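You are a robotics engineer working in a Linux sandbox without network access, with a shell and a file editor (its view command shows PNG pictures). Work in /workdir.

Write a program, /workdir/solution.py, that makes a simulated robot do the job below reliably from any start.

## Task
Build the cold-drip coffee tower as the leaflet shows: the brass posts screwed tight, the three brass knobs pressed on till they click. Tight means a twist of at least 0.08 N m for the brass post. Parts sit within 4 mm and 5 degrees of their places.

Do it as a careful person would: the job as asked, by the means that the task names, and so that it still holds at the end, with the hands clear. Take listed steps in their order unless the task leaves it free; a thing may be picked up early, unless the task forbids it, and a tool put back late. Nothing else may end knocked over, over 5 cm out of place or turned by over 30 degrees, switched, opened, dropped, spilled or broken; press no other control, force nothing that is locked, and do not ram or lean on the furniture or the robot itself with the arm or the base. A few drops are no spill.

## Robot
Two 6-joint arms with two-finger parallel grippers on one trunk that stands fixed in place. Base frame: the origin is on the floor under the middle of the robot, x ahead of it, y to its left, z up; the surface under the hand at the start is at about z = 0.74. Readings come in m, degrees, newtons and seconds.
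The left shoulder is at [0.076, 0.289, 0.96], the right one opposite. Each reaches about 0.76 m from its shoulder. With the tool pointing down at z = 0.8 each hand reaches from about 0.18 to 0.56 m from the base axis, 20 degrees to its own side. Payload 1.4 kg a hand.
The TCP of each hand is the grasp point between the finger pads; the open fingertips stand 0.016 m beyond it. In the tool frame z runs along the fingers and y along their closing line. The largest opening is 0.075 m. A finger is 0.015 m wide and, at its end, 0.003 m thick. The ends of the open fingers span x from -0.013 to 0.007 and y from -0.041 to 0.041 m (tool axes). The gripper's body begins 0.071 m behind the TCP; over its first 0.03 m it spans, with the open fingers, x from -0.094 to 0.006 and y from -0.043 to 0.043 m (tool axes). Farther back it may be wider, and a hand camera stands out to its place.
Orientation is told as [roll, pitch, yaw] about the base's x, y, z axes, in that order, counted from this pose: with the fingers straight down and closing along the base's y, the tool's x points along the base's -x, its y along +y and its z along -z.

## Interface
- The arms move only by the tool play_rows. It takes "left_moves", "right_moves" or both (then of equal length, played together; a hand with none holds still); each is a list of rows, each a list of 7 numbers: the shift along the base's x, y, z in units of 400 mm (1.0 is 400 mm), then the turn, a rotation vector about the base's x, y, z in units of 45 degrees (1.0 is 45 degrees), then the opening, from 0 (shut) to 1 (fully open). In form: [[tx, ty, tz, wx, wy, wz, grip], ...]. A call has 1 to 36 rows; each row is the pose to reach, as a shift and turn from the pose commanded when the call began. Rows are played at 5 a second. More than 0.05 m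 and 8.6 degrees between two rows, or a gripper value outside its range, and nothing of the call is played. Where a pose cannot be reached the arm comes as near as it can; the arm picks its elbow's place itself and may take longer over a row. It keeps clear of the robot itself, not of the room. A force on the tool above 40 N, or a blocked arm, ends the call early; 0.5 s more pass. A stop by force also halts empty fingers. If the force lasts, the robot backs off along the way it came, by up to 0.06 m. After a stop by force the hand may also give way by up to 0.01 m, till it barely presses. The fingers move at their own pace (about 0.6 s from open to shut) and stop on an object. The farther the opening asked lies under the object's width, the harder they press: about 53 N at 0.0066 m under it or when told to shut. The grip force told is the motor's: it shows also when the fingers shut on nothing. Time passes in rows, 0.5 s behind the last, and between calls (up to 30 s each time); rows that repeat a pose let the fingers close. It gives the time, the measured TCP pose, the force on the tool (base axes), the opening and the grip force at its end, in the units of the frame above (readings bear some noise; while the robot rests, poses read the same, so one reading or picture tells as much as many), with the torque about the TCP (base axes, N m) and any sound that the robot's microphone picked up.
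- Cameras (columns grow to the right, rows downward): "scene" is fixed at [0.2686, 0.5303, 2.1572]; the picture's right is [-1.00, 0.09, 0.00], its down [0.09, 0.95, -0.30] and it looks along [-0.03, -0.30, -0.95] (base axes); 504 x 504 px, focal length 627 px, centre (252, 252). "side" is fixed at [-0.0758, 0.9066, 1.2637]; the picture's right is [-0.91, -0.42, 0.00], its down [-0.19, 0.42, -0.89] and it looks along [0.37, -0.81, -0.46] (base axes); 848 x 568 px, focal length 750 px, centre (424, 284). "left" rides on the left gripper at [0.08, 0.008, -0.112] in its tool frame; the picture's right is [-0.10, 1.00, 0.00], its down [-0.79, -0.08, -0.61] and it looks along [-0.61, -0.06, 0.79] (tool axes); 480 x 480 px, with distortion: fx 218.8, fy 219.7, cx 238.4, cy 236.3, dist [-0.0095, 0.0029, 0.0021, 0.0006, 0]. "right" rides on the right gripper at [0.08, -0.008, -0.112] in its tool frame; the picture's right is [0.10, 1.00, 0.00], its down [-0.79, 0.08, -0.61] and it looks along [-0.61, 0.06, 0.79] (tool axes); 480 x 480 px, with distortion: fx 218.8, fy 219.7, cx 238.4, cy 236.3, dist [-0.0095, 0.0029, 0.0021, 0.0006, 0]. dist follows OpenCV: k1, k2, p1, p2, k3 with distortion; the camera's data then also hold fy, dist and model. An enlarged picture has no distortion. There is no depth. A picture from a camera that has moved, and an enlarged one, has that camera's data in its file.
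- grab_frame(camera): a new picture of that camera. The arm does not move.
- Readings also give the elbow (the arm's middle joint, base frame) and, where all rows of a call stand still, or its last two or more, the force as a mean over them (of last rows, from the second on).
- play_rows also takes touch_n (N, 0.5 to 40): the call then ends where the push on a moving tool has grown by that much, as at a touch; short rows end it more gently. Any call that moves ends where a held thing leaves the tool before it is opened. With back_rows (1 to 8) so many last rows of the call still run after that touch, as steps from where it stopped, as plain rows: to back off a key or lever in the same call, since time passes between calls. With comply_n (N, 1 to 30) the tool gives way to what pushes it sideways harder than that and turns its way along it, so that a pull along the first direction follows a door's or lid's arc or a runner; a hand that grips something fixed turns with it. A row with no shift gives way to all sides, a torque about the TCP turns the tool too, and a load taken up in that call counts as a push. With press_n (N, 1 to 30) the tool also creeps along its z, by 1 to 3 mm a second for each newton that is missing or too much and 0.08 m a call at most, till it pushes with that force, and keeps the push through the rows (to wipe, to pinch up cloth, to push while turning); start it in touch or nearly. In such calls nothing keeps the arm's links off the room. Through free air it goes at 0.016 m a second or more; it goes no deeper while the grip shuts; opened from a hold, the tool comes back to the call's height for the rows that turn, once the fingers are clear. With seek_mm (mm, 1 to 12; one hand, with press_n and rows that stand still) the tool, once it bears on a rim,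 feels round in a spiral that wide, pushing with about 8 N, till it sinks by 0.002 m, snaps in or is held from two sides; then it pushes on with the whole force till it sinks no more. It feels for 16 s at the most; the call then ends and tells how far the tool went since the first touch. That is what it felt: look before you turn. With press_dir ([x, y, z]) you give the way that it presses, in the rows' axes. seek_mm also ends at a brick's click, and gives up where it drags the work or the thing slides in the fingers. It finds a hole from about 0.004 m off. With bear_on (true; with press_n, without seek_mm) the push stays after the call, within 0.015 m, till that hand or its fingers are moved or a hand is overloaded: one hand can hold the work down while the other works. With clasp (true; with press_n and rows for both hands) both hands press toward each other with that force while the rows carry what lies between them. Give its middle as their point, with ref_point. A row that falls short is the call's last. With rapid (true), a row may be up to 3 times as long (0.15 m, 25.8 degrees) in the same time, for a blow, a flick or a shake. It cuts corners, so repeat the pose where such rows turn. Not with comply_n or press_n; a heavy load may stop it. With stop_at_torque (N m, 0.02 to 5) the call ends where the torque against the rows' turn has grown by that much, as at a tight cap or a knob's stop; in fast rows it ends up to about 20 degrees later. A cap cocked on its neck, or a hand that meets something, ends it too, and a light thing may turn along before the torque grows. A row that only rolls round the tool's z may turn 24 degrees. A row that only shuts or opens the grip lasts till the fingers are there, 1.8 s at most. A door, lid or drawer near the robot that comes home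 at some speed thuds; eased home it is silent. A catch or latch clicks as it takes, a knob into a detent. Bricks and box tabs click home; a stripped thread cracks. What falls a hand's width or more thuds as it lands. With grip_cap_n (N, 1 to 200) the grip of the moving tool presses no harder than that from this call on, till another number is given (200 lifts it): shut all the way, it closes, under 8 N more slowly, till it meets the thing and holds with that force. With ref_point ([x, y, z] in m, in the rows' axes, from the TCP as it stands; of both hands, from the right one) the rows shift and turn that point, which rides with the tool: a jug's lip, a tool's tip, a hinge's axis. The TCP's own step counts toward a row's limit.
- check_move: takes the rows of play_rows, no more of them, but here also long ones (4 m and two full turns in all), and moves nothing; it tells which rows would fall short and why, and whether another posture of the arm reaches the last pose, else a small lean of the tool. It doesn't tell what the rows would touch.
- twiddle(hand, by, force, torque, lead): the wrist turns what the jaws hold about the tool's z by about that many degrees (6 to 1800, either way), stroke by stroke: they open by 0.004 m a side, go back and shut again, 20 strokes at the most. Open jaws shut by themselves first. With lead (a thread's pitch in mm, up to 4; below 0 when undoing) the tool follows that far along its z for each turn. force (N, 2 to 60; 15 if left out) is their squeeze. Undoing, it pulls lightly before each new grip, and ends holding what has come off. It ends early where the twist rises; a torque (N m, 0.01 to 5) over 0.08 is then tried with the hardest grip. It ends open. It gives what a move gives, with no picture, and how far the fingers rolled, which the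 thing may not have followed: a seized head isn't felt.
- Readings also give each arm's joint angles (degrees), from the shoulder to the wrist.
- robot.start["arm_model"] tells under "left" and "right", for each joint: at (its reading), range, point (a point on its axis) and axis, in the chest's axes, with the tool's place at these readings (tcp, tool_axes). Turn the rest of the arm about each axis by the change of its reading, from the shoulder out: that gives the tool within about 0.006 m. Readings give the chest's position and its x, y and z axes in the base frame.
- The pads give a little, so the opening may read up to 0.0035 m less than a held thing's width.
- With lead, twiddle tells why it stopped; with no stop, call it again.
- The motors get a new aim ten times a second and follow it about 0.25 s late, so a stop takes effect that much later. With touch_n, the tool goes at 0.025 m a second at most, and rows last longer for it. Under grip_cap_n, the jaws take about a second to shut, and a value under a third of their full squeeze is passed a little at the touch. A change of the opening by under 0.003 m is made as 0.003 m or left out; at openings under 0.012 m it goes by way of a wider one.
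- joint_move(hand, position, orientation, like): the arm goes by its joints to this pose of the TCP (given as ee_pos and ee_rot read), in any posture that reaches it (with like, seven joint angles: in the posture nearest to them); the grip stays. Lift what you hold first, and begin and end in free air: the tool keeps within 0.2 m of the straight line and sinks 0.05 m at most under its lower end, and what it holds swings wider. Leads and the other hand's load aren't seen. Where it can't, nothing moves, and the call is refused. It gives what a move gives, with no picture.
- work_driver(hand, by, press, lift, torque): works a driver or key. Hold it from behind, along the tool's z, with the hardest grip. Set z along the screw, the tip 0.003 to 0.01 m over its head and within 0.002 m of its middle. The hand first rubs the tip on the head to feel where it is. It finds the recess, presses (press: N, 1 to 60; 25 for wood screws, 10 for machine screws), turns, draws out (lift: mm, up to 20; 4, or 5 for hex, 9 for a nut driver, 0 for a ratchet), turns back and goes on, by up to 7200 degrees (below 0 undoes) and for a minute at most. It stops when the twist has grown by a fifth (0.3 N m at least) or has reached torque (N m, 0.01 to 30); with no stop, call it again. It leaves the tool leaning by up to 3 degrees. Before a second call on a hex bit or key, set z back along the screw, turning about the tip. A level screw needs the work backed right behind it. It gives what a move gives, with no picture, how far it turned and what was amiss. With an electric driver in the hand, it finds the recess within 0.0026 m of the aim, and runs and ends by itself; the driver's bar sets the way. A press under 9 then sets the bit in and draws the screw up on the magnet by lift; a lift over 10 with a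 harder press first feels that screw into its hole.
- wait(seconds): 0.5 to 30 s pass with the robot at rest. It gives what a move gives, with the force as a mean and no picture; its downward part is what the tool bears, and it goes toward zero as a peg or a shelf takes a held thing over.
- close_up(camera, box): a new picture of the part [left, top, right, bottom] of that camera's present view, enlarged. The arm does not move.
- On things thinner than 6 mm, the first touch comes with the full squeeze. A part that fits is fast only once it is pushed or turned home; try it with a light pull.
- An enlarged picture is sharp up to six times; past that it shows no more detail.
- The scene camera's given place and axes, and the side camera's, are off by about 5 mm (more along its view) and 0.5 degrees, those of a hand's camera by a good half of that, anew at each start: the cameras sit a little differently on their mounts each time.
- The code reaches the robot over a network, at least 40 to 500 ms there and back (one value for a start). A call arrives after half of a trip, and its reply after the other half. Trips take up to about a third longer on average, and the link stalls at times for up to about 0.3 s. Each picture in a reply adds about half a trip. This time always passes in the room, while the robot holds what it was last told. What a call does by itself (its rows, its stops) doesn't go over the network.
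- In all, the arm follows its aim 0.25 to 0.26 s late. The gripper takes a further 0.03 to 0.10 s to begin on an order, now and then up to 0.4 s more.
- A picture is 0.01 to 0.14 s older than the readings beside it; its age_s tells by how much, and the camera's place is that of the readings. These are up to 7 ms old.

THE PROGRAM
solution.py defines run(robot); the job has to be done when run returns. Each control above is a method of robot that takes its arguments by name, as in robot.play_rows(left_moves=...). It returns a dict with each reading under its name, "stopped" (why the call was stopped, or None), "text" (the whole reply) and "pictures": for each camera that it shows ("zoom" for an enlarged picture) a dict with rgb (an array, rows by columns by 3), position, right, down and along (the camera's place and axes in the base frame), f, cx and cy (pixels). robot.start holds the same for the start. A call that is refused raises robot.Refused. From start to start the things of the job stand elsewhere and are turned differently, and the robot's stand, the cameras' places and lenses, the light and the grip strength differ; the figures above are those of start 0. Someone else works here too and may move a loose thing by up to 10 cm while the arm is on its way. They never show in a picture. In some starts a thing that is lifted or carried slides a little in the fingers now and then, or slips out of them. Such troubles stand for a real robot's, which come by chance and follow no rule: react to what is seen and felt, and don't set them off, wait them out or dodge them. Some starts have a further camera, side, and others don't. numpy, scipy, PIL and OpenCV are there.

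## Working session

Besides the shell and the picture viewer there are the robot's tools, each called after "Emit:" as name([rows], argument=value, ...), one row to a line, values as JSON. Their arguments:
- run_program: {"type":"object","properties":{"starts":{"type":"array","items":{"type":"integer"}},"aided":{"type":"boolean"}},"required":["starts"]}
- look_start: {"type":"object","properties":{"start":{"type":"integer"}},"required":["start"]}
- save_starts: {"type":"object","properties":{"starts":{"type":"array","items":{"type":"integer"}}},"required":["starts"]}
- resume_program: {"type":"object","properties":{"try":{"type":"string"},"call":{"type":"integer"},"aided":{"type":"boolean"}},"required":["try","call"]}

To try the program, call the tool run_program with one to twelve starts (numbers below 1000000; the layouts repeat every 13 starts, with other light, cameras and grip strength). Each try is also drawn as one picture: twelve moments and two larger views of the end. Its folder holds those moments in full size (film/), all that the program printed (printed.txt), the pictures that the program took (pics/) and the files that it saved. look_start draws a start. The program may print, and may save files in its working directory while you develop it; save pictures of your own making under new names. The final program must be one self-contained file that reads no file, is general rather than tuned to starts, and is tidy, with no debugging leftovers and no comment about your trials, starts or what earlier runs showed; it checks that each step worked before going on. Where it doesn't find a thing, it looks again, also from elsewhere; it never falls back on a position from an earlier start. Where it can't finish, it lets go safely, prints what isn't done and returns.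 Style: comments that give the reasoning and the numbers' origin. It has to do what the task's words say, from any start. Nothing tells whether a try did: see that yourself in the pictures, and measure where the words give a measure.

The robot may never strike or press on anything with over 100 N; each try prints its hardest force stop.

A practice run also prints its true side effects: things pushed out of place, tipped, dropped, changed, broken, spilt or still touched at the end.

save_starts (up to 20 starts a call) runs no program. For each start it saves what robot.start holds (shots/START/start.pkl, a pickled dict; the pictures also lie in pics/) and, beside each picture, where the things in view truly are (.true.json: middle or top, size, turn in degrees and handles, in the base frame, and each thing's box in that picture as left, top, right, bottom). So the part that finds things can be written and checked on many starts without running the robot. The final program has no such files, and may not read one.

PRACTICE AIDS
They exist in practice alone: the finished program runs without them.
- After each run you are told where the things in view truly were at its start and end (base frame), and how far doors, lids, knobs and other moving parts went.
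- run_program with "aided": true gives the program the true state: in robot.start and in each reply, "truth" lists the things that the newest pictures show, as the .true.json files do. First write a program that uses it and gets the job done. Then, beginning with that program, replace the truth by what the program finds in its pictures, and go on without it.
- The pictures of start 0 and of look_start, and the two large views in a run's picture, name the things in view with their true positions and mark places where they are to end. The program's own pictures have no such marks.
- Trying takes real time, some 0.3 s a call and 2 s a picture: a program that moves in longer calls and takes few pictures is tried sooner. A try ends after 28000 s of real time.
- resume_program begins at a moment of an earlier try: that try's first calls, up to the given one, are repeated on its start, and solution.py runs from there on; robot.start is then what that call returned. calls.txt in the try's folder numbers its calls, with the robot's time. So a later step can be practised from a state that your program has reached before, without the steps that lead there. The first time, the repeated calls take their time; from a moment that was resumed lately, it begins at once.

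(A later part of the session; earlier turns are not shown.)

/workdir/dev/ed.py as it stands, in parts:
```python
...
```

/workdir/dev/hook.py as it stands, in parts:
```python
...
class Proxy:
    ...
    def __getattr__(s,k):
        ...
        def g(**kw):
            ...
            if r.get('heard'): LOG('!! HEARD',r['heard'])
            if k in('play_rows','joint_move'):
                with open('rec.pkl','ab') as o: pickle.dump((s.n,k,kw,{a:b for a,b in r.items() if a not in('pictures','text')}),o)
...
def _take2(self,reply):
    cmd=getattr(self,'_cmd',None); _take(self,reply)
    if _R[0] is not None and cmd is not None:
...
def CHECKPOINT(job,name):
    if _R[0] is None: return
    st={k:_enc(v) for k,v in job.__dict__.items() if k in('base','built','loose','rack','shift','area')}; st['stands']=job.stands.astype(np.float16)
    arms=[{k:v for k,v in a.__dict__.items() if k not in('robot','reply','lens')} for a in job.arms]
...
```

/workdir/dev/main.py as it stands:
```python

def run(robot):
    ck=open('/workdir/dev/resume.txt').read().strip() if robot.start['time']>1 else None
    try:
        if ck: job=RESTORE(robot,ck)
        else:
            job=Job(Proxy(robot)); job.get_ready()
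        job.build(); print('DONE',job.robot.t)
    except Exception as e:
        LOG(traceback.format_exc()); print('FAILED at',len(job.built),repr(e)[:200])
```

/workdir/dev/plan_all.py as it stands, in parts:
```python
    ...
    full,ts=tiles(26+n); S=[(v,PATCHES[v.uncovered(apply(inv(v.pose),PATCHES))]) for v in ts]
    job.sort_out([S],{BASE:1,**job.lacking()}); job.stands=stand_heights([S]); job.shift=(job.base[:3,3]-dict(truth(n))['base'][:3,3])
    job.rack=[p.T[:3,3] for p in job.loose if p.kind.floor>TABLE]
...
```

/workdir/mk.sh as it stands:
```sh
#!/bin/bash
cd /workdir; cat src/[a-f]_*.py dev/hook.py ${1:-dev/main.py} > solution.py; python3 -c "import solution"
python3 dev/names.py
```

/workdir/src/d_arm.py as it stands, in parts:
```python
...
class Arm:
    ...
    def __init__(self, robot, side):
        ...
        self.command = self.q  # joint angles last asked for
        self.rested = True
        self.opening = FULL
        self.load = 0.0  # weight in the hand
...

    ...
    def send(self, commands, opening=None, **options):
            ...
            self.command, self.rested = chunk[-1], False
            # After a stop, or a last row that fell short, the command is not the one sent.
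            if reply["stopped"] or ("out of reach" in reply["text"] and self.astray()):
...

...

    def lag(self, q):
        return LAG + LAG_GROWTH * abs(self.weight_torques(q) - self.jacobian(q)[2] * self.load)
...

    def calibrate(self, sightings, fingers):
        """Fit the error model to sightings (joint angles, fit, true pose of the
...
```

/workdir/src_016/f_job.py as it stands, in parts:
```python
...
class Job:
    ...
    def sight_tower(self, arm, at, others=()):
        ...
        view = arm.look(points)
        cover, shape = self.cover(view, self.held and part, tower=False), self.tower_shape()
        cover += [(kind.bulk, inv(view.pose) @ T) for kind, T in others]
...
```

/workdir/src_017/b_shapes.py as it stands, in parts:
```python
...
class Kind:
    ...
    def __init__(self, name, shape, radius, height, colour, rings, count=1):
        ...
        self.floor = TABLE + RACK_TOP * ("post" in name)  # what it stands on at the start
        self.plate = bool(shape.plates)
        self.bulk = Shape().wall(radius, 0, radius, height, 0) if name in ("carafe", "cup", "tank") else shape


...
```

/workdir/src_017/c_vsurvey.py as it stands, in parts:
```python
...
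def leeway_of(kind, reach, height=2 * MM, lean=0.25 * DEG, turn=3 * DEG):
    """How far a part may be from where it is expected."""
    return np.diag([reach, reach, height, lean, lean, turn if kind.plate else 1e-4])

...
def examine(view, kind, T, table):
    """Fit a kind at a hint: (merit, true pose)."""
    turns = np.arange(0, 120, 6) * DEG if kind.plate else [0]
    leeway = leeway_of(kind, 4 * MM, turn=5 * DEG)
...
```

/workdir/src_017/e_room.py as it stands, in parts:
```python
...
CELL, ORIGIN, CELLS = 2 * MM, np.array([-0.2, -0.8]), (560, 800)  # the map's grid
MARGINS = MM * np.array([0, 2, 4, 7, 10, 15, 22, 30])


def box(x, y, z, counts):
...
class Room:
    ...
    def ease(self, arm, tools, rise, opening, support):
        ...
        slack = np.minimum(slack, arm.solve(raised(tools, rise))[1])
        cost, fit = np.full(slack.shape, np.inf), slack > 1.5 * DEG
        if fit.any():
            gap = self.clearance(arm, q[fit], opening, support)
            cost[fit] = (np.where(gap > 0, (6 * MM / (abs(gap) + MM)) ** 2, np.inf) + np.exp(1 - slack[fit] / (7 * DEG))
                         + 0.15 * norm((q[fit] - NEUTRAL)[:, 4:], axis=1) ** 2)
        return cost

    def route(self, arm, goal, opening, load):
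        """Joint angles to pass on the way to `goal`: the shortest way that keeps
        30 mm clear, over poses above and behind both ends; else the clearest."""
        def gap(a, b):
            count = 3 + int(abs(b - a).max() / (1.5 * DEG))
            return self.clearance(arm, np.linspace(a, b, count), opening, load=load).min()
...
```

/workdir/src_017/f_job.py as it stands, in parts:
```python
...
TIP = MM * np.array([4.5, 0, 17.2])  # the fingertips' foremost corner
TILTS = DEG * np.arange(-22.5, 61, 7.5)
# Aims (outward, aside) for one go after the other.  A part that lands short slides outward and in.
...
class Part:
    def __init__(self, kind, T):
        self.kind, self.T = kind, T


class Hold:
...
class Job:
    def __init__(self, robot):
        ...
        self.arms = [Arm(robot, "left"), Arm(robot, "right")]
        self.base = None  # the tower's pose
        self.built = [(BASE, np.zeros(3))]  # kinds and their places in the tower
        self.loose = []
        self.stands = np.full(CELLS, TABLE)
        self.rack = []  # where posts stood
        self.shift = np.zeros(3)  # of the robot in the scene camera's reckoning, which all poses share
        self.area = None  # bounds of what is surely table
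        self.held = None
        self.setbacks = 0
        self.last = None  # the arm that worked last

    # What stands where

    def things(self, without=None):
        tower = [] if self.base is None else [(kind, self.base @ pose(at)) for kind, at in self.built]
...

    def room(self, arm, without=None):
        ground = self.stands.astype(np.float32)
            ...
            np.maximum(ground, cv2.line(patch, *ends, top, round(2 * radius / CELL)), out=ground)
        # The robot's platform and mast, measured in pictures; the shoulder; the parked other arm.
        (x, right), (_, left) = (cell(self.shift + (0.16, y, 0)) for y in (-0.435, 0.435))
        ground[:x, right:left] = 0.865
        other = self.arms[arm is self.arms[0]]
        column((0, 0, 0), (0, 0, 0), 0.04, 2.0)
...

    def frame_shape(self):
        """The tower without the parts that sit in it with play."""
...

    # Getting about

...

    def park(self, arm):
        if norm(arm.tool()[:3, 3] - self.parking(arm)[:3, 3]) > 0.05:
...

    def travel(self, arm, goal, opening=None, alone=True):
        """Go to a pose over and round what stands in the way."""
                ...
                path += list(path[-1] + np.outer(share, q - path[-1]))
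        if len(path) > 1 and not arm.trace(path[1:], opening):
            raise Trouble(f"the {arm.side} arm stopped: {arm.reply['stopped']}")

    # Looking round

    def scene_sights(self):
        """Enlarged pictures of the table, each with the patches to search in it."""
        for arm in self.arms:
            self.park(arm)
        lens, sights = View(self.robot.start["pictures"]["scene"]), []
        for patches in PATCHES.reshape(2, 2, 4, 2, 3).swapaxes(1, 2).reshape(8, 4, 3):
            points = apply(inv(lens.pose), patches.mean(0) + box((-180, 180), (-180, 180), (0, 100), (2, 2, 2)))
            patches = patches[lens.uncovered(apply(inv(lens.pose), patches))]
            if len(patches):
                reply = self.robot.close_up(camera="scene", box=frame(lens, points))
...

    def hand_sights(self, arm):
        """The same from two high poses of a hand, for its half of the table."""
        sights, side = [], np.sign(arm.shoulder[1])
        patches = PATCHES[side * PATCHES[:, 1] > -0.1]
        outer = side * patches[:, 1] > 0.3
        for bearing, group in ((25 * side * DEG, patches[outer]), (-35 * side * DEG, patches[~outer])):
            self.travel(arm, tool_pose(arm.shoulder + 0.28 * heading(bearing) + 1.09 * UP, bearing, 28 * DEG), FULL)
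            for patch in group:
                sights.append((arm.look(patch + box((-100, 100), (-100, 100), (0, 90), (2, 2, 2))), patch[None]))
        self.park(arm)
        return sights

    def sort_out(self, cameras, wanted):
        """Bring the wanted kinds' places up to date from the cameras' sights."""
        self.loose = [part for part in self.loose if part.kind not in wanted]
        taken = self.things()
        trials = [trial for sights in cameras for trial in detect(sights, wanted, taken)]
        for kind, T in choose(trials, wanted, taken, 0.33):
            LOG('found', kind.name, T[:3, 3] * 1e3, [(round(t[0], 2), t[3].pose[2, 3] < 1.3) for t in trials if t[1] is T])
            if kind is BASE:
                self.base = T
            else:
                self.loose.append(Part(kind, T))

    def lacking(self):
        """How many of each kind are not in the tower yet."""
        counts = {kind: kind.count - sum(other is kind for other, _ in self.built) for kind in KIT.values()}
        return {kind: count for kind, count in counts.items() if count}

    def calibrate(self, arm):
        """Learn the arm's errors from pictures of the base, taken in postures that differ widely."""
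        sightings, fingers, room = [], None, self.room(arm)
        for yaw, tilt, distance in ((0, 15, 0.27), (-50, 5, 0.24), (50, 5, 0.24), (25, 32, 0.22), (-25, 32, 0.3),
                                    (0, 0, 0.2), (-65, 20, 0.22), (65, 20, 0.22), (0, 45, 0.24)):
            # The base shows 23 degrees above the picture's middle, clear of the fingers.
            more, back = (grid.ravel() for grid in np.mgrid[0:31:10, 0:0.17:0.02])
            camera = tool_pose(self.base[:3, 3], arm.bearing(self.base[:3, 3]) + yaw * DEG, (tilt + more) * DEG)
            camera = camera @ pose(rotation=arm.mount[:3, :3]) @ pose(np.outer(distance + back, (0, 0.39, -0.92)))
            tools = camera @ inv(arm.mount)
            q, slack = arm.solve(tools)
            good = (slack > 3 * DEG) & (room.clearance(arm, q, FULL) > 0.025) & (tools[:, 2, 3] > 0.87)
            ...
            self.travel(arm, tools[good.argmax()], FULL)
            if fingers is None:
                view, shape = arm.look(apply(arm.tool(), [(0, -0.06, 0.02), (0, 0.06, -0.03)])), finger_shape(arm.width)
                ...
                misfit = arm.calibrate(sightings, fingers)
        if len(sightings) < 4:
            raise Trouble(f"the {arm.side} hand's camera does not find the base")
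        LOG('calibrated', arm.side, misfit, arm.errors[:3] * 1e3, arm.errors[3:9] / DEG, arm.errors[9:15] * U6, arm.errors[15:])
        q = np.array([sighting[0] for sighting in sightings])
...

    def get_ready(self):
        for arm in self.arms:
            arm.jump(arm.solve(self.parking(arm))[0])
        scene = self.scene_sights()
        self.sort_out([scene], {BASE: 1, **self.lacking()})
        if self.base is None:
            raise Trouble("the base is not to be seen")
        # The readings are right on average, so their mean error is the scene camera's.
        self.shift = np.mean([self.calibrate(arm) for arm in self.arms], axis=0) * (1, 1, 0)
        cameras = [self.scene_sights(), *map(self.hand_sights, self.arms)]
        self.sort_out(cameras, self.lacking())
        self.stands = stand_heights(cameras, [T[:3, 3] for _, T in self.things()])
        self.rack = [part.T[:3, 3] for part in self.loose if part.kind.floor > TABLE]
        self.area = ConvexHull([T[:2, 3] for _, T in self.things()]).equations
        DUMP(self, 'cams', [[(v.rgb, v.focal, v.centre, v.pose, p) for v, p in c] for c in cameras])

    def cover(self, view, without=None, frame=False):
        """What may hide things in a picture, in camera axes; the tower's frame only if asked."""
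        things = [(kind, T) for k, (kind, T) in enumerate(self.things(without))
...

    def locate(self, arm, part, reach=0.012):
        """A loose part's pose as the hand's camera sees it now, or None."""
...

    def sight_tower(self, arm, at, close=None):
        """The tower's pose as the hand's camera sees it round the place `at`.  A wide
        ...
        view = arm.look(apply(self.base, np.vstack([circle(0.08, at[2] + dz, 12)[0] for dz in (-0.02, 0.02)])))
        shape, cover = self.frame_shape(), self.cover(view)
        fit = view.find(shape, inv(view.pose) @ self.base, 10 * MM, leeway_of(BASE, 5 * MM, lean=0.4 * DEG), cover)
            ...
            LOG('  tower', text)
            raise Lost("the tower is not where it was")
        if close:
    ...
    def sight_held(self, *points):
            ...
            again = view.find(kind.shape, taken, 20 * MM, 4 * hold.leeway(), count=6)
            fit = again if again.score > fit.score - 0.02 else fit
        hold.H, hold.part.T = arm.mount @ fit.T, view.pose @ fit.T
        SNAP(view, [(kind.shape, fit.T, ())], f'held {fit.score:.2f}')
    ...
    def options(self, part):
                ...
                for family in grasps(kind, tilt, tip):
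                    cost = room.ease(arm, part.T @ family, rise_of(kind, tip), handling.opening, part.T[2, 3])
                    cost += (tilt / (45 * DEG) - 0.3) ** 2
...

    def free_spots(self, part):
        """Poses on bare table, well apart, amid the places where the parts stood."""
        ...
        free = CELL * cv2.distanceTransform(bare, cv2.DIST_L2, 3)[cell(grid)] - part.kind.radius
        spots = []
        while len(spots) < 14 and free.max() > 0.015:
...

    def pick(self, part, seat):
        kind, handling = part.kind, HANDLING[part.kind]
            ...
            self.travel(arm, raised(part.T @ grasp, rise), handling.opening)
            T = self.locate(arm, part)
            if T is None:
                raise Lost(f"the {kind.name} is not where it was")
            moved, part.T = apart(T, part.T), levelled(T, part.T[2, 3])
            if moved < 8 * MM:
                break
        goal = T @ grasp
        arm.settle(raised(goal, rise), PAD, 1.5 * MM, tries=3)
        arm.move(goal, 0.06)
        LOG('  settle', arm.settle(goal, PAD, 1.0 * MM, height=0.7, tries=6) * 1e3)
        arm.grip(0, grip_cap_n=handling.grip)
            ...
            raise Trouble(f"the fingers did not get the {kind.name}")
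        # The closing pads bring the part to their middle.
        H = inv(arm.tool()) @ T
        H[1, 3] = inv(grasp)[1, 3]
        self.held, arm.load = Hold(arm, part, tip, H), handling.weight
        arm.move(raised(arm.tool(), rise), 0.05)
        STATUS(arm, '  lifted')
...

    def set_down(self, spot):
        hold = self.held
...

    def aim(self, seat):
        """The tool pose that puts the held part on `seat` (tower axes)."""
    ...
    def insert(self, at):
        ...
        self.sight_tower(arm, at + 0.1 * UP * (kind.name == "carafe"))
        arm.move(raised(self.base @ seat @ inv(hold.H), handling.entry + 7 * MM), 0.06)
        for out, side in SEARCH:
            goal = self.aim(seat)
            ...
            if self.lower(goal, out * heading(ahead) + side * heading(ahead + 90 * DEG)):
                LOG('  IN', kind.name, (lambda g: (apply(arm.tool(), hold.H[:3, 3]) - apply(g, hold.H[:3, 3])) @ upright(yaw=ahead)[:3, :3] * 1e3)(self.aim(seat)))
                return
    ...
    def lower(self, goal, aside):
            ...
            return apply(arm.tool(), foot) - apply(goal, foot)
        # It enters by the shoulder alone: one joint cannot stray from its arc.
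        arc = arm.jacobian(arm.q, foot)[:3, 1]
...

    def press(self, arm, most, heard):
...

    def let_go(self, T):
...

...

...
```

```bash
cd /workdir; python3 - <<'E'
exec(open('dev/ed.py').read())
f='d_arm.py'
between(f,'            # After a stop, or a last row','    def lag(self','''            self.hitch = reply["stopped"] or ("out of reach" if "out of reach" in reply["text"] else None)
            if self.hitch:
                self.jump(self.q + self.effort(self.q))  # the command is no longer the one sent
                if "left the tool" in self.hitch:
                    raise Lost(f"the {self.side} hand has lost what it held")
                return False
        return True

''')
sub(f,'''        self.rested = True
        self.opening''','''        self.hitch = None  # why the last rows were not played through
        self.rested = True
        self.opening''')
# ---------------- room
f='e_room.py'
sub(f,'''MARGINS = MM * np.array([0, 2, 4, 7, 10, 15, 22, 30])
''','''MARGINS = MM * np.array([0, 2, 4, 7, 10, 15, 22, 30])
PLATFORM = np.array([0.16, 0.435, 0.862])  # front, side and top of the robot's own, measured in pictures
''')
between(f,'        cost, fit = np.full','        return cost','''        cost, fit = np.full(slack.shape, np.inf), slack > 1.5 * DEG
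        for barred in arm.barred:
            fit &= abs(q - barred).max(-1) > 12 * DEG
        if fit.any():
            q = q[fit]
            gap = self.clearance(arm, q, opening, support)
            # The robot refuses poses at which the hand, as read, is within 10 to 20 mm of its platform.
            read = apply(arm.chain(q)[0], np.vstack([finger_points(opening), HAND]))
            near = np.maximum(0.022 - norm(np.maximum(abs(read) - PLATFORM, 0), axis=-1).min(-1), 0)
            cost[fit] = (np.where(gap > 0, (6 * MM / (abs(gap) + MM)) ** 2, np.inf) + (near / (5 * MM)) ** 2
                         + np.exp(1 - slack[fit] / (7 * DEG)) + 0.15 * norm((q - NEUTRAL)[:, 4:], axis=1) ** 2)
''')
# ---------------- shapes / survey
f='b_shapes.py'
sub(f,'''        self.plate = bool(shape.plates)
''','''        self.plate = bool(shape.plates)
        self.period = 120 * DEG * self.plate  # the turn after which it looks the same
''')
f='c_vsurvey.py'
sub(f,'turns = np.arange(0, 120, 6) * DEG if kind.plate else [0]','turns = np.arange(0, kind.period + DEG, 6 * DEG)')
sub(f,'turn if kind.plate else 1e-4','turn if kind.period else 1e-4')
open('src/'+f,'a').write('''

def weigh(cameras, wanted, taken, vain):
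    """All cameras' trials.  A place gains by what other cameras saw there, and loses by
    each `vain` visit to it.  The hands, which see more nearly, count more than the scene camera."""
    lists = [[(merit * (1 if view.pose[2, 3] - T[2, 3] < 0.55 and view.cover else 0.8), T, kind, view)
              for merit, T, kind, view in detect(sights, wanted, taken)] for sights in cameras if sights]

    def there(kind, T, entries):
        return [entry for entry in entries if entry[2] is kind and apart(entry[1], T) < 0.015]
    return [((merit + 0.4 * sum(max([t[0] for t in there(kind, T, others)], default=0)
                                for others in lists if others is not own)) * 0.6 ** len(there(kind, T, vain)),
             T, kind, view) for own in lists for merit, T, kind, view in own]
''')
sub(f,'(1 if view.pose[2, 3] - T[2, 3] < 0.55 and view.cover else 0.8)','(1 if view.cover else 0.8)')
# ---------------- job
f='f_job.py'
sub(f,'np.arange(-22.5, 61, 7.5)','np.arange(-30, 61, 7.5)')
sub(f,'''        self.kind, self.T = kind, T
''','''        self.kind, self.T = kind, T
        self.fast = kind not in (BRASS_POST, KNOB)  # these must be screwed or pressed home
''')
between(f,'        self.held = None\n        self.setbacks','    # What stands where','''        self.vain = []  # where a part was looked for in vain
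        self.held = None
        self.pending = None  # the part that was let go at its place but is not finished
        self.surveys = 0
        self.last = None  # the arm that worked last

''')
between(f,"        # The robot's platform and mast","        other = self.arms",'''        # The robot's platform and mast, the shoulder, and the parked other arm.
        (x, right), (_, left) = (cell(self.shift + PLATFORM * (1, side, 0)) for side in (-1, 1))
        ground[:x, right:left] = PLATFORM[2]
''')
between(f,'    def frame_shape','    # Getting about','''    def tower_shape(self, without=INSETS):
        """As far as it is built; as a rule without the parts that sit in it with play."""
        shape = Shape()
        for kind, at in self.built:
            if kind.name not in without:
                shape.add(kind.shape, at)
        return shape

    def tower_kind(self):
        """The tower as one thing to search for; its top plate gives the colour."""
        if len(self.built) == 1:
            return BASE
        top, at = [(kind, at) for kind, at in self.built if kind.plate][-1]
        kind = Kind("base", self.tower_shape(()), 82, 29, top.colour, [(38, (at[2] + top.probes[0, 2]) / MM)])
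        kind.period = 2 * np.pi
        return kind

    def lacking(self):
        """How many of each kind are not in the tower yet."""
        counts = {kind: kind.count - sum(other is kind for other, _ in self.built) for kind in KIT.values()}
        return {kind: count for kind, count in counts.items() if count}

''')
sub(f,'self.frame_shape()','self.tower_shape()',0)
between(f,'    def park(self','    def travel','''    def parked(self, arm):
        return norm(arm.tool()[:3, 3] - self.parking(arm)[:3, 3]) < 0.05

    def park(self, arm):
        if not self.parked(arm):
            self.travel(arm, self.parking(arm), alone=False)

''')
between(f,'        if len(path) > 1 and not arm.trace','    # Looking round','''        if len(path) > 1 and not arm.trace(path[1:], opening):
            if arm.hitch != "out of reach" or norm(offset(arm.tool(), goal)[:3]) > 0.012:
                arm.barred.append(q)
                raise Trouble(f"the {arm.side} arm did not get there: {arm.hitch}")

    def visit(self, arm, tools):
        """Go with an open hand to the first of these poses that is easy and well clear."""
        q, slack = arm.solve(tools)
        good = (slack > 5 * DEG) & (self.room(arm).clearance(arm, q, FULL) > 0.025) & (tools[:, 2, 3] > 0.87)
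        if good.any():
            self.travel(arm, tools[good.argmax()], FULL)
        return good.any()

''')
between(f,'    def hand_sights','    def calibrate','''    def hand_sights(self, arm):
        """The same from three high poses of a hand, for its half of the table.  They
        differ from survey to survey, so that a second look sees what the first did not."""
        sights, side = [], np.sign(arm.shoulder[1])
        patches = PATCHES[side * PATCHES[:, 1] > -0.1]
        for bearing, tilt in ((-15, 3), (20, 28), (-35, 28)):
            bearing = side * (bearing + 18 * np.sin(2.3 * self.surveys)) * DEG
            reach, z = np.mgrid[0.28:0.14:-0.03, 1.1:0.97:-0.02].reshape(2, -1, 1)
            if not self.visit(arm, tool_pose(arm.shoulder + reach * heading(bearing) + z * UP, bearing, tilt * DEG)):
                continue
            camera = inv(arm.tool() @ arm.mount)
            cover = [(finger_shape(FULL), inv(arm.mount)), *((kind.bulk, camera @ T) for kind, T in self.tower())]
            spots = box((-75, 75), (-75, 75), (10, 60), (4, 4, 2))
            shares = np.array([arm.lens.uncovered(apply(camera, patch + spots), cover).mean() for patch in patches])
            sights += [(arm.look(patch + box((-100, 100), (-100, 100), (0, 90), (2, 2, 2))), patch[None])
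                       for patch in patches[shares > 0.4]]
            patches = patches[shares < 0.9]
        self.park(arm)
        return sights

    def survey(self, hands=True, tower=False):
        """Find all loose parts anew, and the tower if asked.  Gives the cameras' sights."""
        cameras = [self.scene_sights(), *map(self.hand_sights, self.arms * hands)]
        DUMP(self, f'cams{self.surveys}', [[(v.rgb, v.focal, v.centre, v.pose, p) for v, p in c] for c in cameras])
        self.surveys += hands
        wanted, self.loose = self.lacking(), []
        if self.pending:
            wanted[self.pending.kind] -= 1
            self.loose.append(self.pending)
        wanted, taken = ({self.tower_kind(): 1, **wanted}, []) if tower else (wanted, self.things())
        trials = weigh(cameras, wanted, taken, self.vain)
        for kind, T in choose(trials, wanted, taken, 0.22):
            LOG('found', kind.name, T[:3, 3] * 1e3, [(round(t[0], 2), bool(t[3].cover)) for t in trials if t[1] is T])
            if kind.name == "base":
                self.base = T
            else:
                self.loose.append(Part(kind, T))
        return cameras

''')
between(f,'    def things(self','    def room','''    def tower(self):
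        return [] if self.base is None else [(kind, self.base @ pose(at)) for kind, at in self.built]

    def things(self, without=None):
        return self.tower() + [(part.kind, part.T) for part in self.loose if part is not without]

''')
sub(f,'sightings, fingers, room = [], None, self.room(arm)','sightings, fingers, arm.errors = [], None, 0 * arm.errors')
between(f,'            tools = camera @ inv(arm.mount)','            if fingers is None','''            if not self.visit(arm, camera @ inv(arm.mount)):
                continue
''')
sub(f,'''        if len(sightings) < 4:
            raise Trouble(''','''        if len(sightings) < 4:
            arm.errors = 0 * arm.errors
            raise TowerLost(''')
between(f,'    def get_ready','    def cover','''    def get_ready(self):
        """Calibrate both arms on the base, then find the parts."""
        self.survey(hands=self.surveys > 0, tower=True)
        self.surveys += 1
        if self.base is None:
            raise TowerLost("the base is not to be seen")
        before = self.base
        # The readings are right on average, so their mean error is the scene camera's.
        self.shift = np.mean([self.calibrate(arm) for arm in self.arms], axis=0) * (1, 1, 0)
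        cameras = self.survey(tower=True)
        if apart(before, self.base) > 0.012 or abs(wrap(yaw_of(before) - yaw_of(self.base), BASE.period)) > 5 * DEG:
            raise TowerLost("the base was moved")
        self.base = before
        self.stands = stand_heights(cameras, [T[:3, 3] for _, T in self.things()])
        self.rack = [part.T[:3, 3] for part in self.loose if part.kind.floor > TABLE]
        self.area = ConvexHull([T[:2, 3] for _, T in self.things()]).equations

''')
between(f,'    def locate','    def sight_tower','''    def locate(self, arm, part):
        """A loose part's pose as the hand's camera sees it now."""
        view, kind, reach = arm.look(outline(part.kind, part.T, 0.015)), part.kind, 0.015
        cover = self.cover(view, part, frame=True)
        # A post may stand on the rack or on the table.
        leeway = leeway_of(kind, reach, 3 * MM + (kind.floor - TABLE) / 3, 0.25 * DEG + lean_of(part.T) / 4)
        fit = view.find(kind.shape, inv(view.pose) @ part.T, reach, leeway, cover, count=4)
        SNAP(view, [(kind.shape, fit.T, cover)], f'locate {kind.name} {fit.score:.2f}')
        LOG('locate', kind.name, round(fit.score, 2), offset(part.T, view.pose @ fit.T) * U6)
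        if fit.score < 0.38:
            self.vain.append((fit.score, part.T, kind))
            self.pending = None
            raise Lost(f"the {kind.name} is not where it was")
        T = view.pose @ fit.T
        return levelled(T) if lean_of(T) < 4 * DEG else T

''')
sub(f,'raise Lost("the tower is not where it was")','raise TowerLost("the tower is not where it was")')
sub(f,'''            fit = again if again.score > fit.score - 0.02 else fit
''','''            if again.score > max(fit.score - 0.02, 0.45):
                fit, hold.taken = again, arm.mount @ again.T
''')
between(f,'            T = self.locate(arm, part)','        # The closing pads','''            T = self.locate(arm, part)
            moved, part.T = apart(T, part.T), T
            if moved < 8 * MM:
                break
        goal = T @ grasp
        arm.vet(goal)
        arm.settle(raised(goal, rise), PAD, 1.5 * MM, tries=3)
        arm.move(goal, 0.06)
        self.grip(arm, goal, kind, handling.grip)
''')
sub(f,'''        self.held, arm.load = Hold(arm, part, tip, H), handling.weight
''','''        self.held, self.pending, arm.load = Hold(arm, part, tip, H), None, handling.weight
''')
sub(f,'''    def pick(self, part, seat):''','''    def grip(self, arm, goal, kind, force):
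        """Settle the open hand at `goal` and close it on a part."""
        error = arm.settle(goal, PAD, 1.0 * MM, height=0.7, tries=6)
        error > 1.5 * MM and LOG('  settle', error * 1e3)
        if error > 5 * MM:
            raise Trouble(f"the fingers do not get round the {kind.name}")
        arm.grip(0, grip_cap_n=force)
        STATUS(arm, '  gripped')
        if abs(arm.width - HANDLING[kind].width) > 5 * MM:
            raise Trouble(f"the fingers did not get the {kind.name}")

    def pick(self, part, seat):''')
between(f,'    def set_down','    def aim(','''    def set_down(self, spots):
        """Stand the held part on the table, at the easiest of these poses."""
        hold = self.held
        arm, part, kind, rise = hold.arm, hold.part, hold.part.kind, rise_of(hold.part.kind, hold.tip)
        self.sight_held()
        spots = (spots[:, None] @ upright(yaw=CORNER_TURNS if kind.plate else YAWS)).reshape(-1, 4, 4)
        cost = self.room(arm, part).ease(arm, spots @ inv(hold.H), rise, HANDLING[kind].opening, TABLE)
        if cost.min(initial=np.inf) == np.inf:
            raise Trouble(f"there is no room to put the {kind.name} down")
        spot = spots[cost.argmin()]
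        LOG('SET DOWN', kind.name, spot[:3, 3] * 1e3, cost.min())
        self.travel(arm, raised(spot @ inv(hold.H), rise))
        self.sight_held()
        goal, foot = spot @ inv(hold.H), hold.H[:3, 3]
        arm.move(raised(goal, 8 * MM), 0.06)
        arm.settle(raised(goal, 6 * MM), foot, 1.5 * MM, tries=4)
        arm.move(raised(goal, -6 * MM), 0.015)  # heights are known to about 4 mm
        STATUS(arm, f'  set {offset(spot, arm.tool() @ hold.H) * U6}')
        self.let_go(levelled(arm.tool() @ hold.H, TABLE), HANDLING[kind].opening)

''')
sub(f,'''        arm.move(raised(self.base @ seat @ inv(hold.H), handling.entry + 7 * MM), 0.06)
''','''        arm.vet(self.base @ seat @ inv(hold.H))
        arm.move(raised(self.base @ seat @ inv(hold.H), handling.entry + 7 * MM), 0.06)
''')
between(f,"                LOG('  IN', kind.name","                return\n","")
between(f,'        # It enters by the shoulder alone','    def press(','''        # It starts from where the shoulder's arc meets the entry 3 mm farther down.
        arc = arm.jacobian(arm.q, foot)[:3, 1]
        arm.settle(pose(aside + 3 * MM * arc / arc[2]) @ raised(goal, handling.entry), foot,
                   lever=0.06 if kind.plate else 0.005, tries=8)
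        LOG('  land', (over() - arc / arc[2] * (over()[2] - handling.entry)) @ upright(yaw=arm.bearing(goal[:3, 3]))[:3, :3] * 1e3)
        for depth in (8 * MM, 13 * MM):
            arm.nod(foot, handling.entry - depth - over()[2])
            LOG('   dip', over() @ upright(yaw=arm.bearing(goal[:3, 3]))[:3, :3] * 1e3)
            if over()[2] < handling.entry - 3 * MM:
                break
        else:
            return False
        push = 0.0
        while (here := over())[2] > handling.rest + 1.5 * MM and push < 4:
            # A pin leads a slim part; the others have play and are steered to the middle.
            stay = pose(here * (1, 1, 0) * (kind.count > 1))
            arm.move(raised(stay @ goal, max(here[2] - 8 * MM, handling.rest - 2 * MM)), 0.015, push=push)
            STATUS(arm, f'   down {push} {over() @ upright(yaw=arm.bearing(goal[:3, 3]))[:3, :3] * 1e3}')
            if over()[2] > here[2] - 1.2 * MM:
                push += 2.5 if over()[2] > handling.rest + 3 * MM else np.inf
        return over()[2] < min(handling.rest + 3 * MM, handling.entry - 2.5 * MM)

''')
between(f,'    def let_go','    def tighten','''    def let_go(self, T, opening):
        """Open the hand over a part that stands at T, and rise clear of it."""
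        hold, self.held = self.held, None
        hold.arm.load, hold.part.T = 0.0, T
        hold.arm.grip(opening)
        hold.arm.move(raised(hold.arm.tool(), rise_of(hold.part.kind, hold.tip)), 0.06)

    def sits(self, arm, at):
        """Whether the pending part sits at its place; till it is fast it may stand 5 mm proud."""
        part, kind = self.pending, self.pending.kind
        view = arm.look(outline(kind, self.base @ pose(at), 0.012))
        tower = self.sight_tower(arm, at + kind.height / 2 * UP, view)
        cover = [(self.tower_shape(), inv(view.pose) @ tower)]
        fit = self.sight_seated(view, kind, tower @ pose(at), cover)
        if fit.score < 0.38:  # it may lie askew
            fit = view.find(kind.shape, inv(view.pose) @ tower @ pose(at), 0.02,
                            leeway_of(kind, 6 * MM, 8 * MM, 8 * DEG), cover, count=6)
        off = offset(tower @ pose(at), view.pose @ fit.T)
        SNAP(view, [(kind.shape, fit.T, cover)], f'inspect {fit.score:.2f}')
        LOG('INSPECT', kind.name, round(fit.score, 2), off * U6)
        if fit.score < 0.38:
            self.pending = None
            raise Lost(f"the {kind.name} is not seen in the tower")
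        part.T = self.base @ pose(at) @ nudge(off)
        return norm(off[:2]) < 3.5 * MM and abs(off[2]) < (3 if part.fast else 8) * MM and norm(off[3:]) < 4 * DEG

''')
sub(f,'''            arm.settle(at_post(tower, first), PAD, 1.0 * MM, tries=5)
            arm.grip(0, grip_cap_n=30)
''','''            self.grip(arm, at_post(tower, first), BRASS_POST, 30)
''')
sub(f,'''        arm.move(raised(arm.tool(), 0.065), 0.06)
        if not tight:
            raise Trouble("the brass post does not get tight")
        return arm
''','''        arm.move(raised(arm.tool(), 0.065), 0.06)
        return tight, arm
''')
sub(f,'''        arm.settle(raised(at_post(tower, first), 0.065), PAD, 1.5 * MM, tries=3)
''','''        arm.vet(at_post(tower, first))
        arm.settle(raised(at_post(tower, first), 0.065), PAD, 1.5 * MM, tries=3)
''')
between(f,'    def fit_part',None,'''    # The steps

    def bring(self, kind, at):
        """Fetch a part of this kind and let go of it at its place.  Gives the arm."""
        seat = self.base @ pose(at)
        parts = [self.pending] if self.pending else [part for part in self.loose if part.kind is kind]
        if not parts:
            raise Lost(f"no {kind.name} is to be seen")
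        part = min(parts, key=lambda part: self.plan(part, seat)[0])
        for _ in range(3):
            spot = self.pick(part, seat)
            if spot is None:
                break
            self.set_down(spot[None])
        else:
            raise Trouble(f"the {kind.name} cannot be brought to the tower")
        arm = self.last = self.held.arm
        heard = arm.snaps
        self.insert(at)
        self.pending = part
        if kind is KNOB:
            part.fast = self.press(arm, 26, heard)  # the pads hold about 25 N
        self.let_go(self.base @ pose(at), HANDLING[kind].release)
        return arm

    def return_to(self, at):
        """Bring a hand over the pending part, to look at it.  Gives the arm."""
        part = self.pending
        part.T = self.base @ pose(at)
        cost, arm, _, tip, _, grasp = min(self.options(part), key=lambda option: option[0])
        if cost == np.inf:
            raise Trouble(f"neither hand gets to the {part.kind.name}")
        self.travel(arm, raised(part.T @ grasp, rise_of(part.kind, tip)), HANDLING[part.kind].opening)
        return arm

    def fit_part(self, kind, at):
        """One step of the leaflet, or what a setback has left of it."""
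        if not (self.pending and self.sits(self.return_to(at), at)):
            if not self.sits(self.bring(kind, at), at):
                raise Trouble(f"the {kind.name} does not sit right")
        part = self.pending
        if not part.fast:
            part.fast, arm = (self.tighten if kind is BRASS_POST else self.press_on_top)(part, at)
            if not (self.sits(arm, at) and part.fast):
                part.fast = False
                raise Trouble(f"the {kind.name} does not get fast")
        self.loose.remove(part)
        self.built.append((kind, at))
        self.pending = None

    def next_step(self):
        """The next kind and its place.  The far corner comes first, so that the hand need not reach over a done one."""
        kind = next(kind for kind in HANDLING if kind in self.lacking())
        places = (CORNERS if kind.count > 1 else np.zeros((1, 3))) + HANDLING[kind].seat * UP
        places = [at for at in places if all(other is not kind or norm(at - used) > MM for other, used in self.built)]
        return kind, max(places, key=lambda at: apply(self.base, at)[0])

    def free_hands(self, trouble=None, at=None):
        """After a setback: draw the hand back, and put down what it still holds."""
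        hold = self.held
        if hold and hold.arm.width < HANDLING[hold.part.kind].width - 6 * MM:
            self.held, hold.arm.load = None, 0.0
            # What falls from just over its place may well have landed on it.
            if at is not None and apart(hold.arm.tool() @ hold.H, self.base @ pose(at)) < 0.015:
                self.pending = hold.part
            else:
                self.loose.remove(hold.part)
        for arm in self.arms:
            if not self.parked(arm):
                if arm.opening == 0 and not self.held:
                    arm.grip(min(arm.width + 9 * MM, FULL))
                if self.room(arm).clearance(arm, arm.q, arm.width) < 0.02:
                    arm.move(raised(arm.tool(), 0.065), 0.05)
        if self.held:
            self.pending = None
            self.set_down(self.free_spots(hold.part, 0.1 * isinstance(trouble, TowerLost)))

    def persist(self, step, at=None):
        """Do a step; after a setback put things in order and try again, seven times at most."""
        trouble, doubt = None, None
        for _ in range(8):
            try:
                if trouble:
                    self.free_hands(trouble, at)
                if doubt and self.area is not None:
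                    self.survey(tower=isinstance(doubt, TowerLost))
                doubt = None
                return step()
            except Trouble as error:
                LOG('!! SETBACK', repr(error))
                trouble = error
                if isinstance(error, Lost) and not isinstance(doubt, TowerLost):
                    doubt = error
        raise trouble

    def work(self):
        for arm in self.arms:
            arm.jump(arm.solve(self.parking(arm))[0])
        self.persist(self.get_ready)
        self.build()

    def build(self):
        while self.lacking():
            CHECKPOINT(self, f'{len(self.built):02d}')
            kind, at = self.next_step()
            self.persist(lambda: self.fit_part(kind, at), at)

    def leave(self):
        """End with empty hands, clear of the tower."""
        try:
            self.persist(lambda: (self.free_hands(), *map(self.park, self.arms)))
        except Trouble as trouble:
            print(f"The hands could not be cleared: {trouble}.")
''')
between(f,'    def free_spots','        spots = []','''    def free_spots(self, part, shun=0.0):
        """Poses on bare table, well apart, amid the places where the parts stood; `shun` m more from the tower."""
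        grid = cell_points(5).reshape(-1, 3)
        grid = grid[(grid[:, :2] @ self.area[:, :2].T + self.area[:, 2]).max(1) < -part.kind.radius / 2]
        bare = np.uint8(self.room(self.arms[0], part).heights < TABLE + MM)
        free = np.minimum(CELL * cv2.distanceTransform(bare, cv2.DIST_L2, 3)[cell(grid)],
                          norm(grid - self.base[:3, 3], axis=1) - BASE.radius - shun) - part.kind.radius
''')
open('dev/main.py','w').write('''

def run(robot):
    ck=open('/workdir/dev/resume.txt').read().strip() if robot.start['time']>1 else None
    try:
        job=RESTORE(robot,ck) if ck else Job(Proxy(robot))
        try: (job.build if ck else job.work)()
        except Trouble as e: LOG(traceback.format_exc()); print('FAILED at',len(job.built),repr(e)[:200])
        else: print('DONE',job.robot.t,'setbacks',open('log.txt').read().count('SETBACK'))
        job.leave()
    except Exception as e:
        LOG(traceback.format_exc()); print('CRASH',repr(e)[:200])
''')
sub('dev/hook.py',"('base','built','loose','rack','shift','area')","('base','built','loose','rack','shift','area','surveys')")
sub('dev/hook.py',"if k in('play_rows','joint_move'):","if 'out of reach' in r.get('text',''): LOG('!! SHORT',r['text'][r['text'].index('out of reach'):][44:150].split(chr(10))[0])\n            if k in('play_rows','joint_move'):")
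sub('dev/hook.py',"cmd=getattr(self,'_cmd',None); _take(self,reply)","cmd=getattr(self,'_cmd',None); self._cmd=None; _take(self,reply)")
E
./mk.sh
```

```text
attr? fit any 1028
```

```bash
cd /workdir; python3 - <<'E'
exec(open('dev/ed.py').read())
f='f_job.py'
between(f,'        self.survey(hands=self.surveys','        self.stands =','''        self.base = None
        for hands in (False, True):
            if self.base is None:
                self.survey(hands, tower=True)
        if self.base is None:
            raise TowerLost("the base is not to be seen")
        # The readings are right on average, so their mean error is the scene camera's.
        self.shift = np.mean([self.calibrate(arm) for arm in self.arms], axis=0) * (1, 1, 0)
        cameras = self.survey()
        if any(apart(T, self.base) > 6 * MM for _, T in choose(detect(cameras[0], {BASE: 1}, []), {BASE: 1}, [], 0.45)):
            raise TowerLost("the base was moved during the calibration")
''')
sub(f,'''            arm.errors = 0 * arm.errors
            raise''','''            arm.errors = 0 * arm.errors
            self.vain.append((0, self.base, BASE))
            raise''')
sub(f,'''            if kind.name == "base":
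                self.base = T
            else:
                self.loose.append(Part(kind, T))
''','''            if kind.name != "base":
                self.loose.append(Part(kind, T))
            else:  # its corners look alike; each keeps its number
                yaw = 0 if self.base is None else yaw_of(self.base)
                self.base = upright(T[:3, 3], yaw + wrap(yaw_of(T) - yaw, BASE.period))
''')
sub(f,'handling.opening, part.T[2, 3])','handling.opening, max(part.T[2, 3], TABLE))')
E
cat > dev/stat.py <<'E'
import sys,re,glob,collections,numpy as np
np.set_printoptions(precision=1,suppress=True)
D=collections.defaultdict(list)
for f in glob.glob(f'/workdir/runs/{sys.argv[1]}_start*/log.txt'):
    for l in open(f):
        m=re.search(r'\] +(INSPECT|locate|held) ([a-z ]+?) ([\d.]+) \[(.*?)\]',l)
        if m: D[m[1],m[2]].append([float(m[3]),*map(float,m[4].split())])
for k in sorted(D):
    if k[0] in sys.argv[2:]:
        a=np.array(D[k]); print(*k,len(a),'score min %.2f med %.2f'%(a[:,0].min(),np.median(a[:,0])),'xy %.1f'%np.hypot(a[:,1],a[:,2]).max(),'z %.1f..%.1f'%(a[:,3].min(),a[:,3].max()),'rot %.1f'%np.linalg.norm(a[:,4:],axis=1).max())
E
python3 dev/stat.py 017 INSPECT locate
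```

```text
INSPECT black post 18 score min 0.62 med 0.76 xy 1.1 z -0.3..1.2 rot 0.4
INSPECT brass post 43 score min 0.65 med 0.74 xy 0.9 z -1.2..3.8 rot 0.5
INSPECT carafe 7 score min 0.54 med 0.56 xy 1.1 z -0.8..-0.2 rot 1.0
INSPECT cup 7 score min 0.48 med 0.64 xy 1.3 z -0.0..0.8 rot 2.3
INSPECT dark shelf 7 score min 0.70 med 0.76 xy 1.0 z -0.3..1.5 rot 0.6
INSPECT knob 17 score min 0.47 med 0.55 xy 0.7 z -0.5..0.6 rot 0.4
INSPECT lid 5 score min 0.53 med 0.63 xy 1.8 z -0.9..-0.0 rot 0.6
INSPECT pale shelf 6 score min 0.69 med 0.71 xy 0.7 z -0.6..0.2 rot 0.4
INSPECT screen 6 score min 0.62 med 0.68 xy 2.0 z 0.6..1.6 rot 0.4
INSPECT tank 5 score min 0.52 med 0.65 xy 1.3 z -0.6..-0.1 rot 0.3
locate black post 18 score min 0.72 med 0.80 xy 5.1 z -0.8..1.7 rot 0.4
locate brass post 27 score min 0.14 med 0.71 xy 12.7 z -2.3..6.4 rot 0.7
locate carafe 10 score min 0.07 med 0.56 xy 20.3 z -3.9..1.8 rot 0.2
locate cup 7 score min 0.51 med 0.56 xy 5.0 z -3.3..0.9 rot 0.3
locate dark shelf 8 score min 0.19 med 0.77 xy 12.2 z -4.6..6.5 rot 1.4
locate knob 17 score min 0.51 med 0.59 xy 7.3 z -3.4..1.7 rot 0.0
locate lid 5 score min 0.50 med 0.56 xy 5.8 z -3.6..1.8 rot 0.2
locate pale shelf 7 score min 0.65 med 0.69 xy 8.7 z -3.2..-1.4 rot 0.6
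locate screen 10 score min 0.00 med 0.60 xy 7.6 z -2.7..3.4 rot 0.1
locate tank 5 score min 0.53 med 0.58 xy 4.3 z -3.6..0.5 rot 0.4
```

```bash
cd /workdir; sed -i 's/fit.score < 0.38/fit.score < 0.35/' src/f_job.py; python3 - <<'E'
exec(open('dev/ed.py').read())
sub('dev/plan_all.py',"job.sort_out([S],{BASE:1,**job.lacking()}); job.stands=stand_heights([S]);","job.scene_sights=lambda:S; DUMP=lambda *a:0; job.survey(False,True); job.stands=stand_heights([S],[T[:3,3] for _,T in job.things()]);")
E
./mk.sh; (python3 dev/plan_all.py 0 1 2 3 4 5 6 > /tmp/a.txt 2>&1 & python3 dev/plan_all.py 7 8 9 10 11 12 > /tmp/b.txt 2>&1; wait); cat /tmp/a.txt /tmp/b.txt
```

```text
attr? fit any 1028
0 cafe:r0/1.0 scen:r8/1.0 blst:l0/2.1STAGE blst:r45/2.4 blst:l23/1.9 knob:r15/1.6 17s
1 cafe:r45/3.0STAGE 10s
2 cafe:r30/1.0 10s
3 cafe:r45/3.0STAGE 9s
4  10s
5  10s
6  10s
7 cafe:r30/1.2 knob:l30/1.6 10s
8 cafe:r38/2.6STAGE 9s
9 knob:l52/1.4 7s
10 cafe:r45/2.9STAGE cuup:r60/2.3 knob:r52/1.6 knob:XXXX 9s
11 cafe:l30/1.2 9s
12  10s
```

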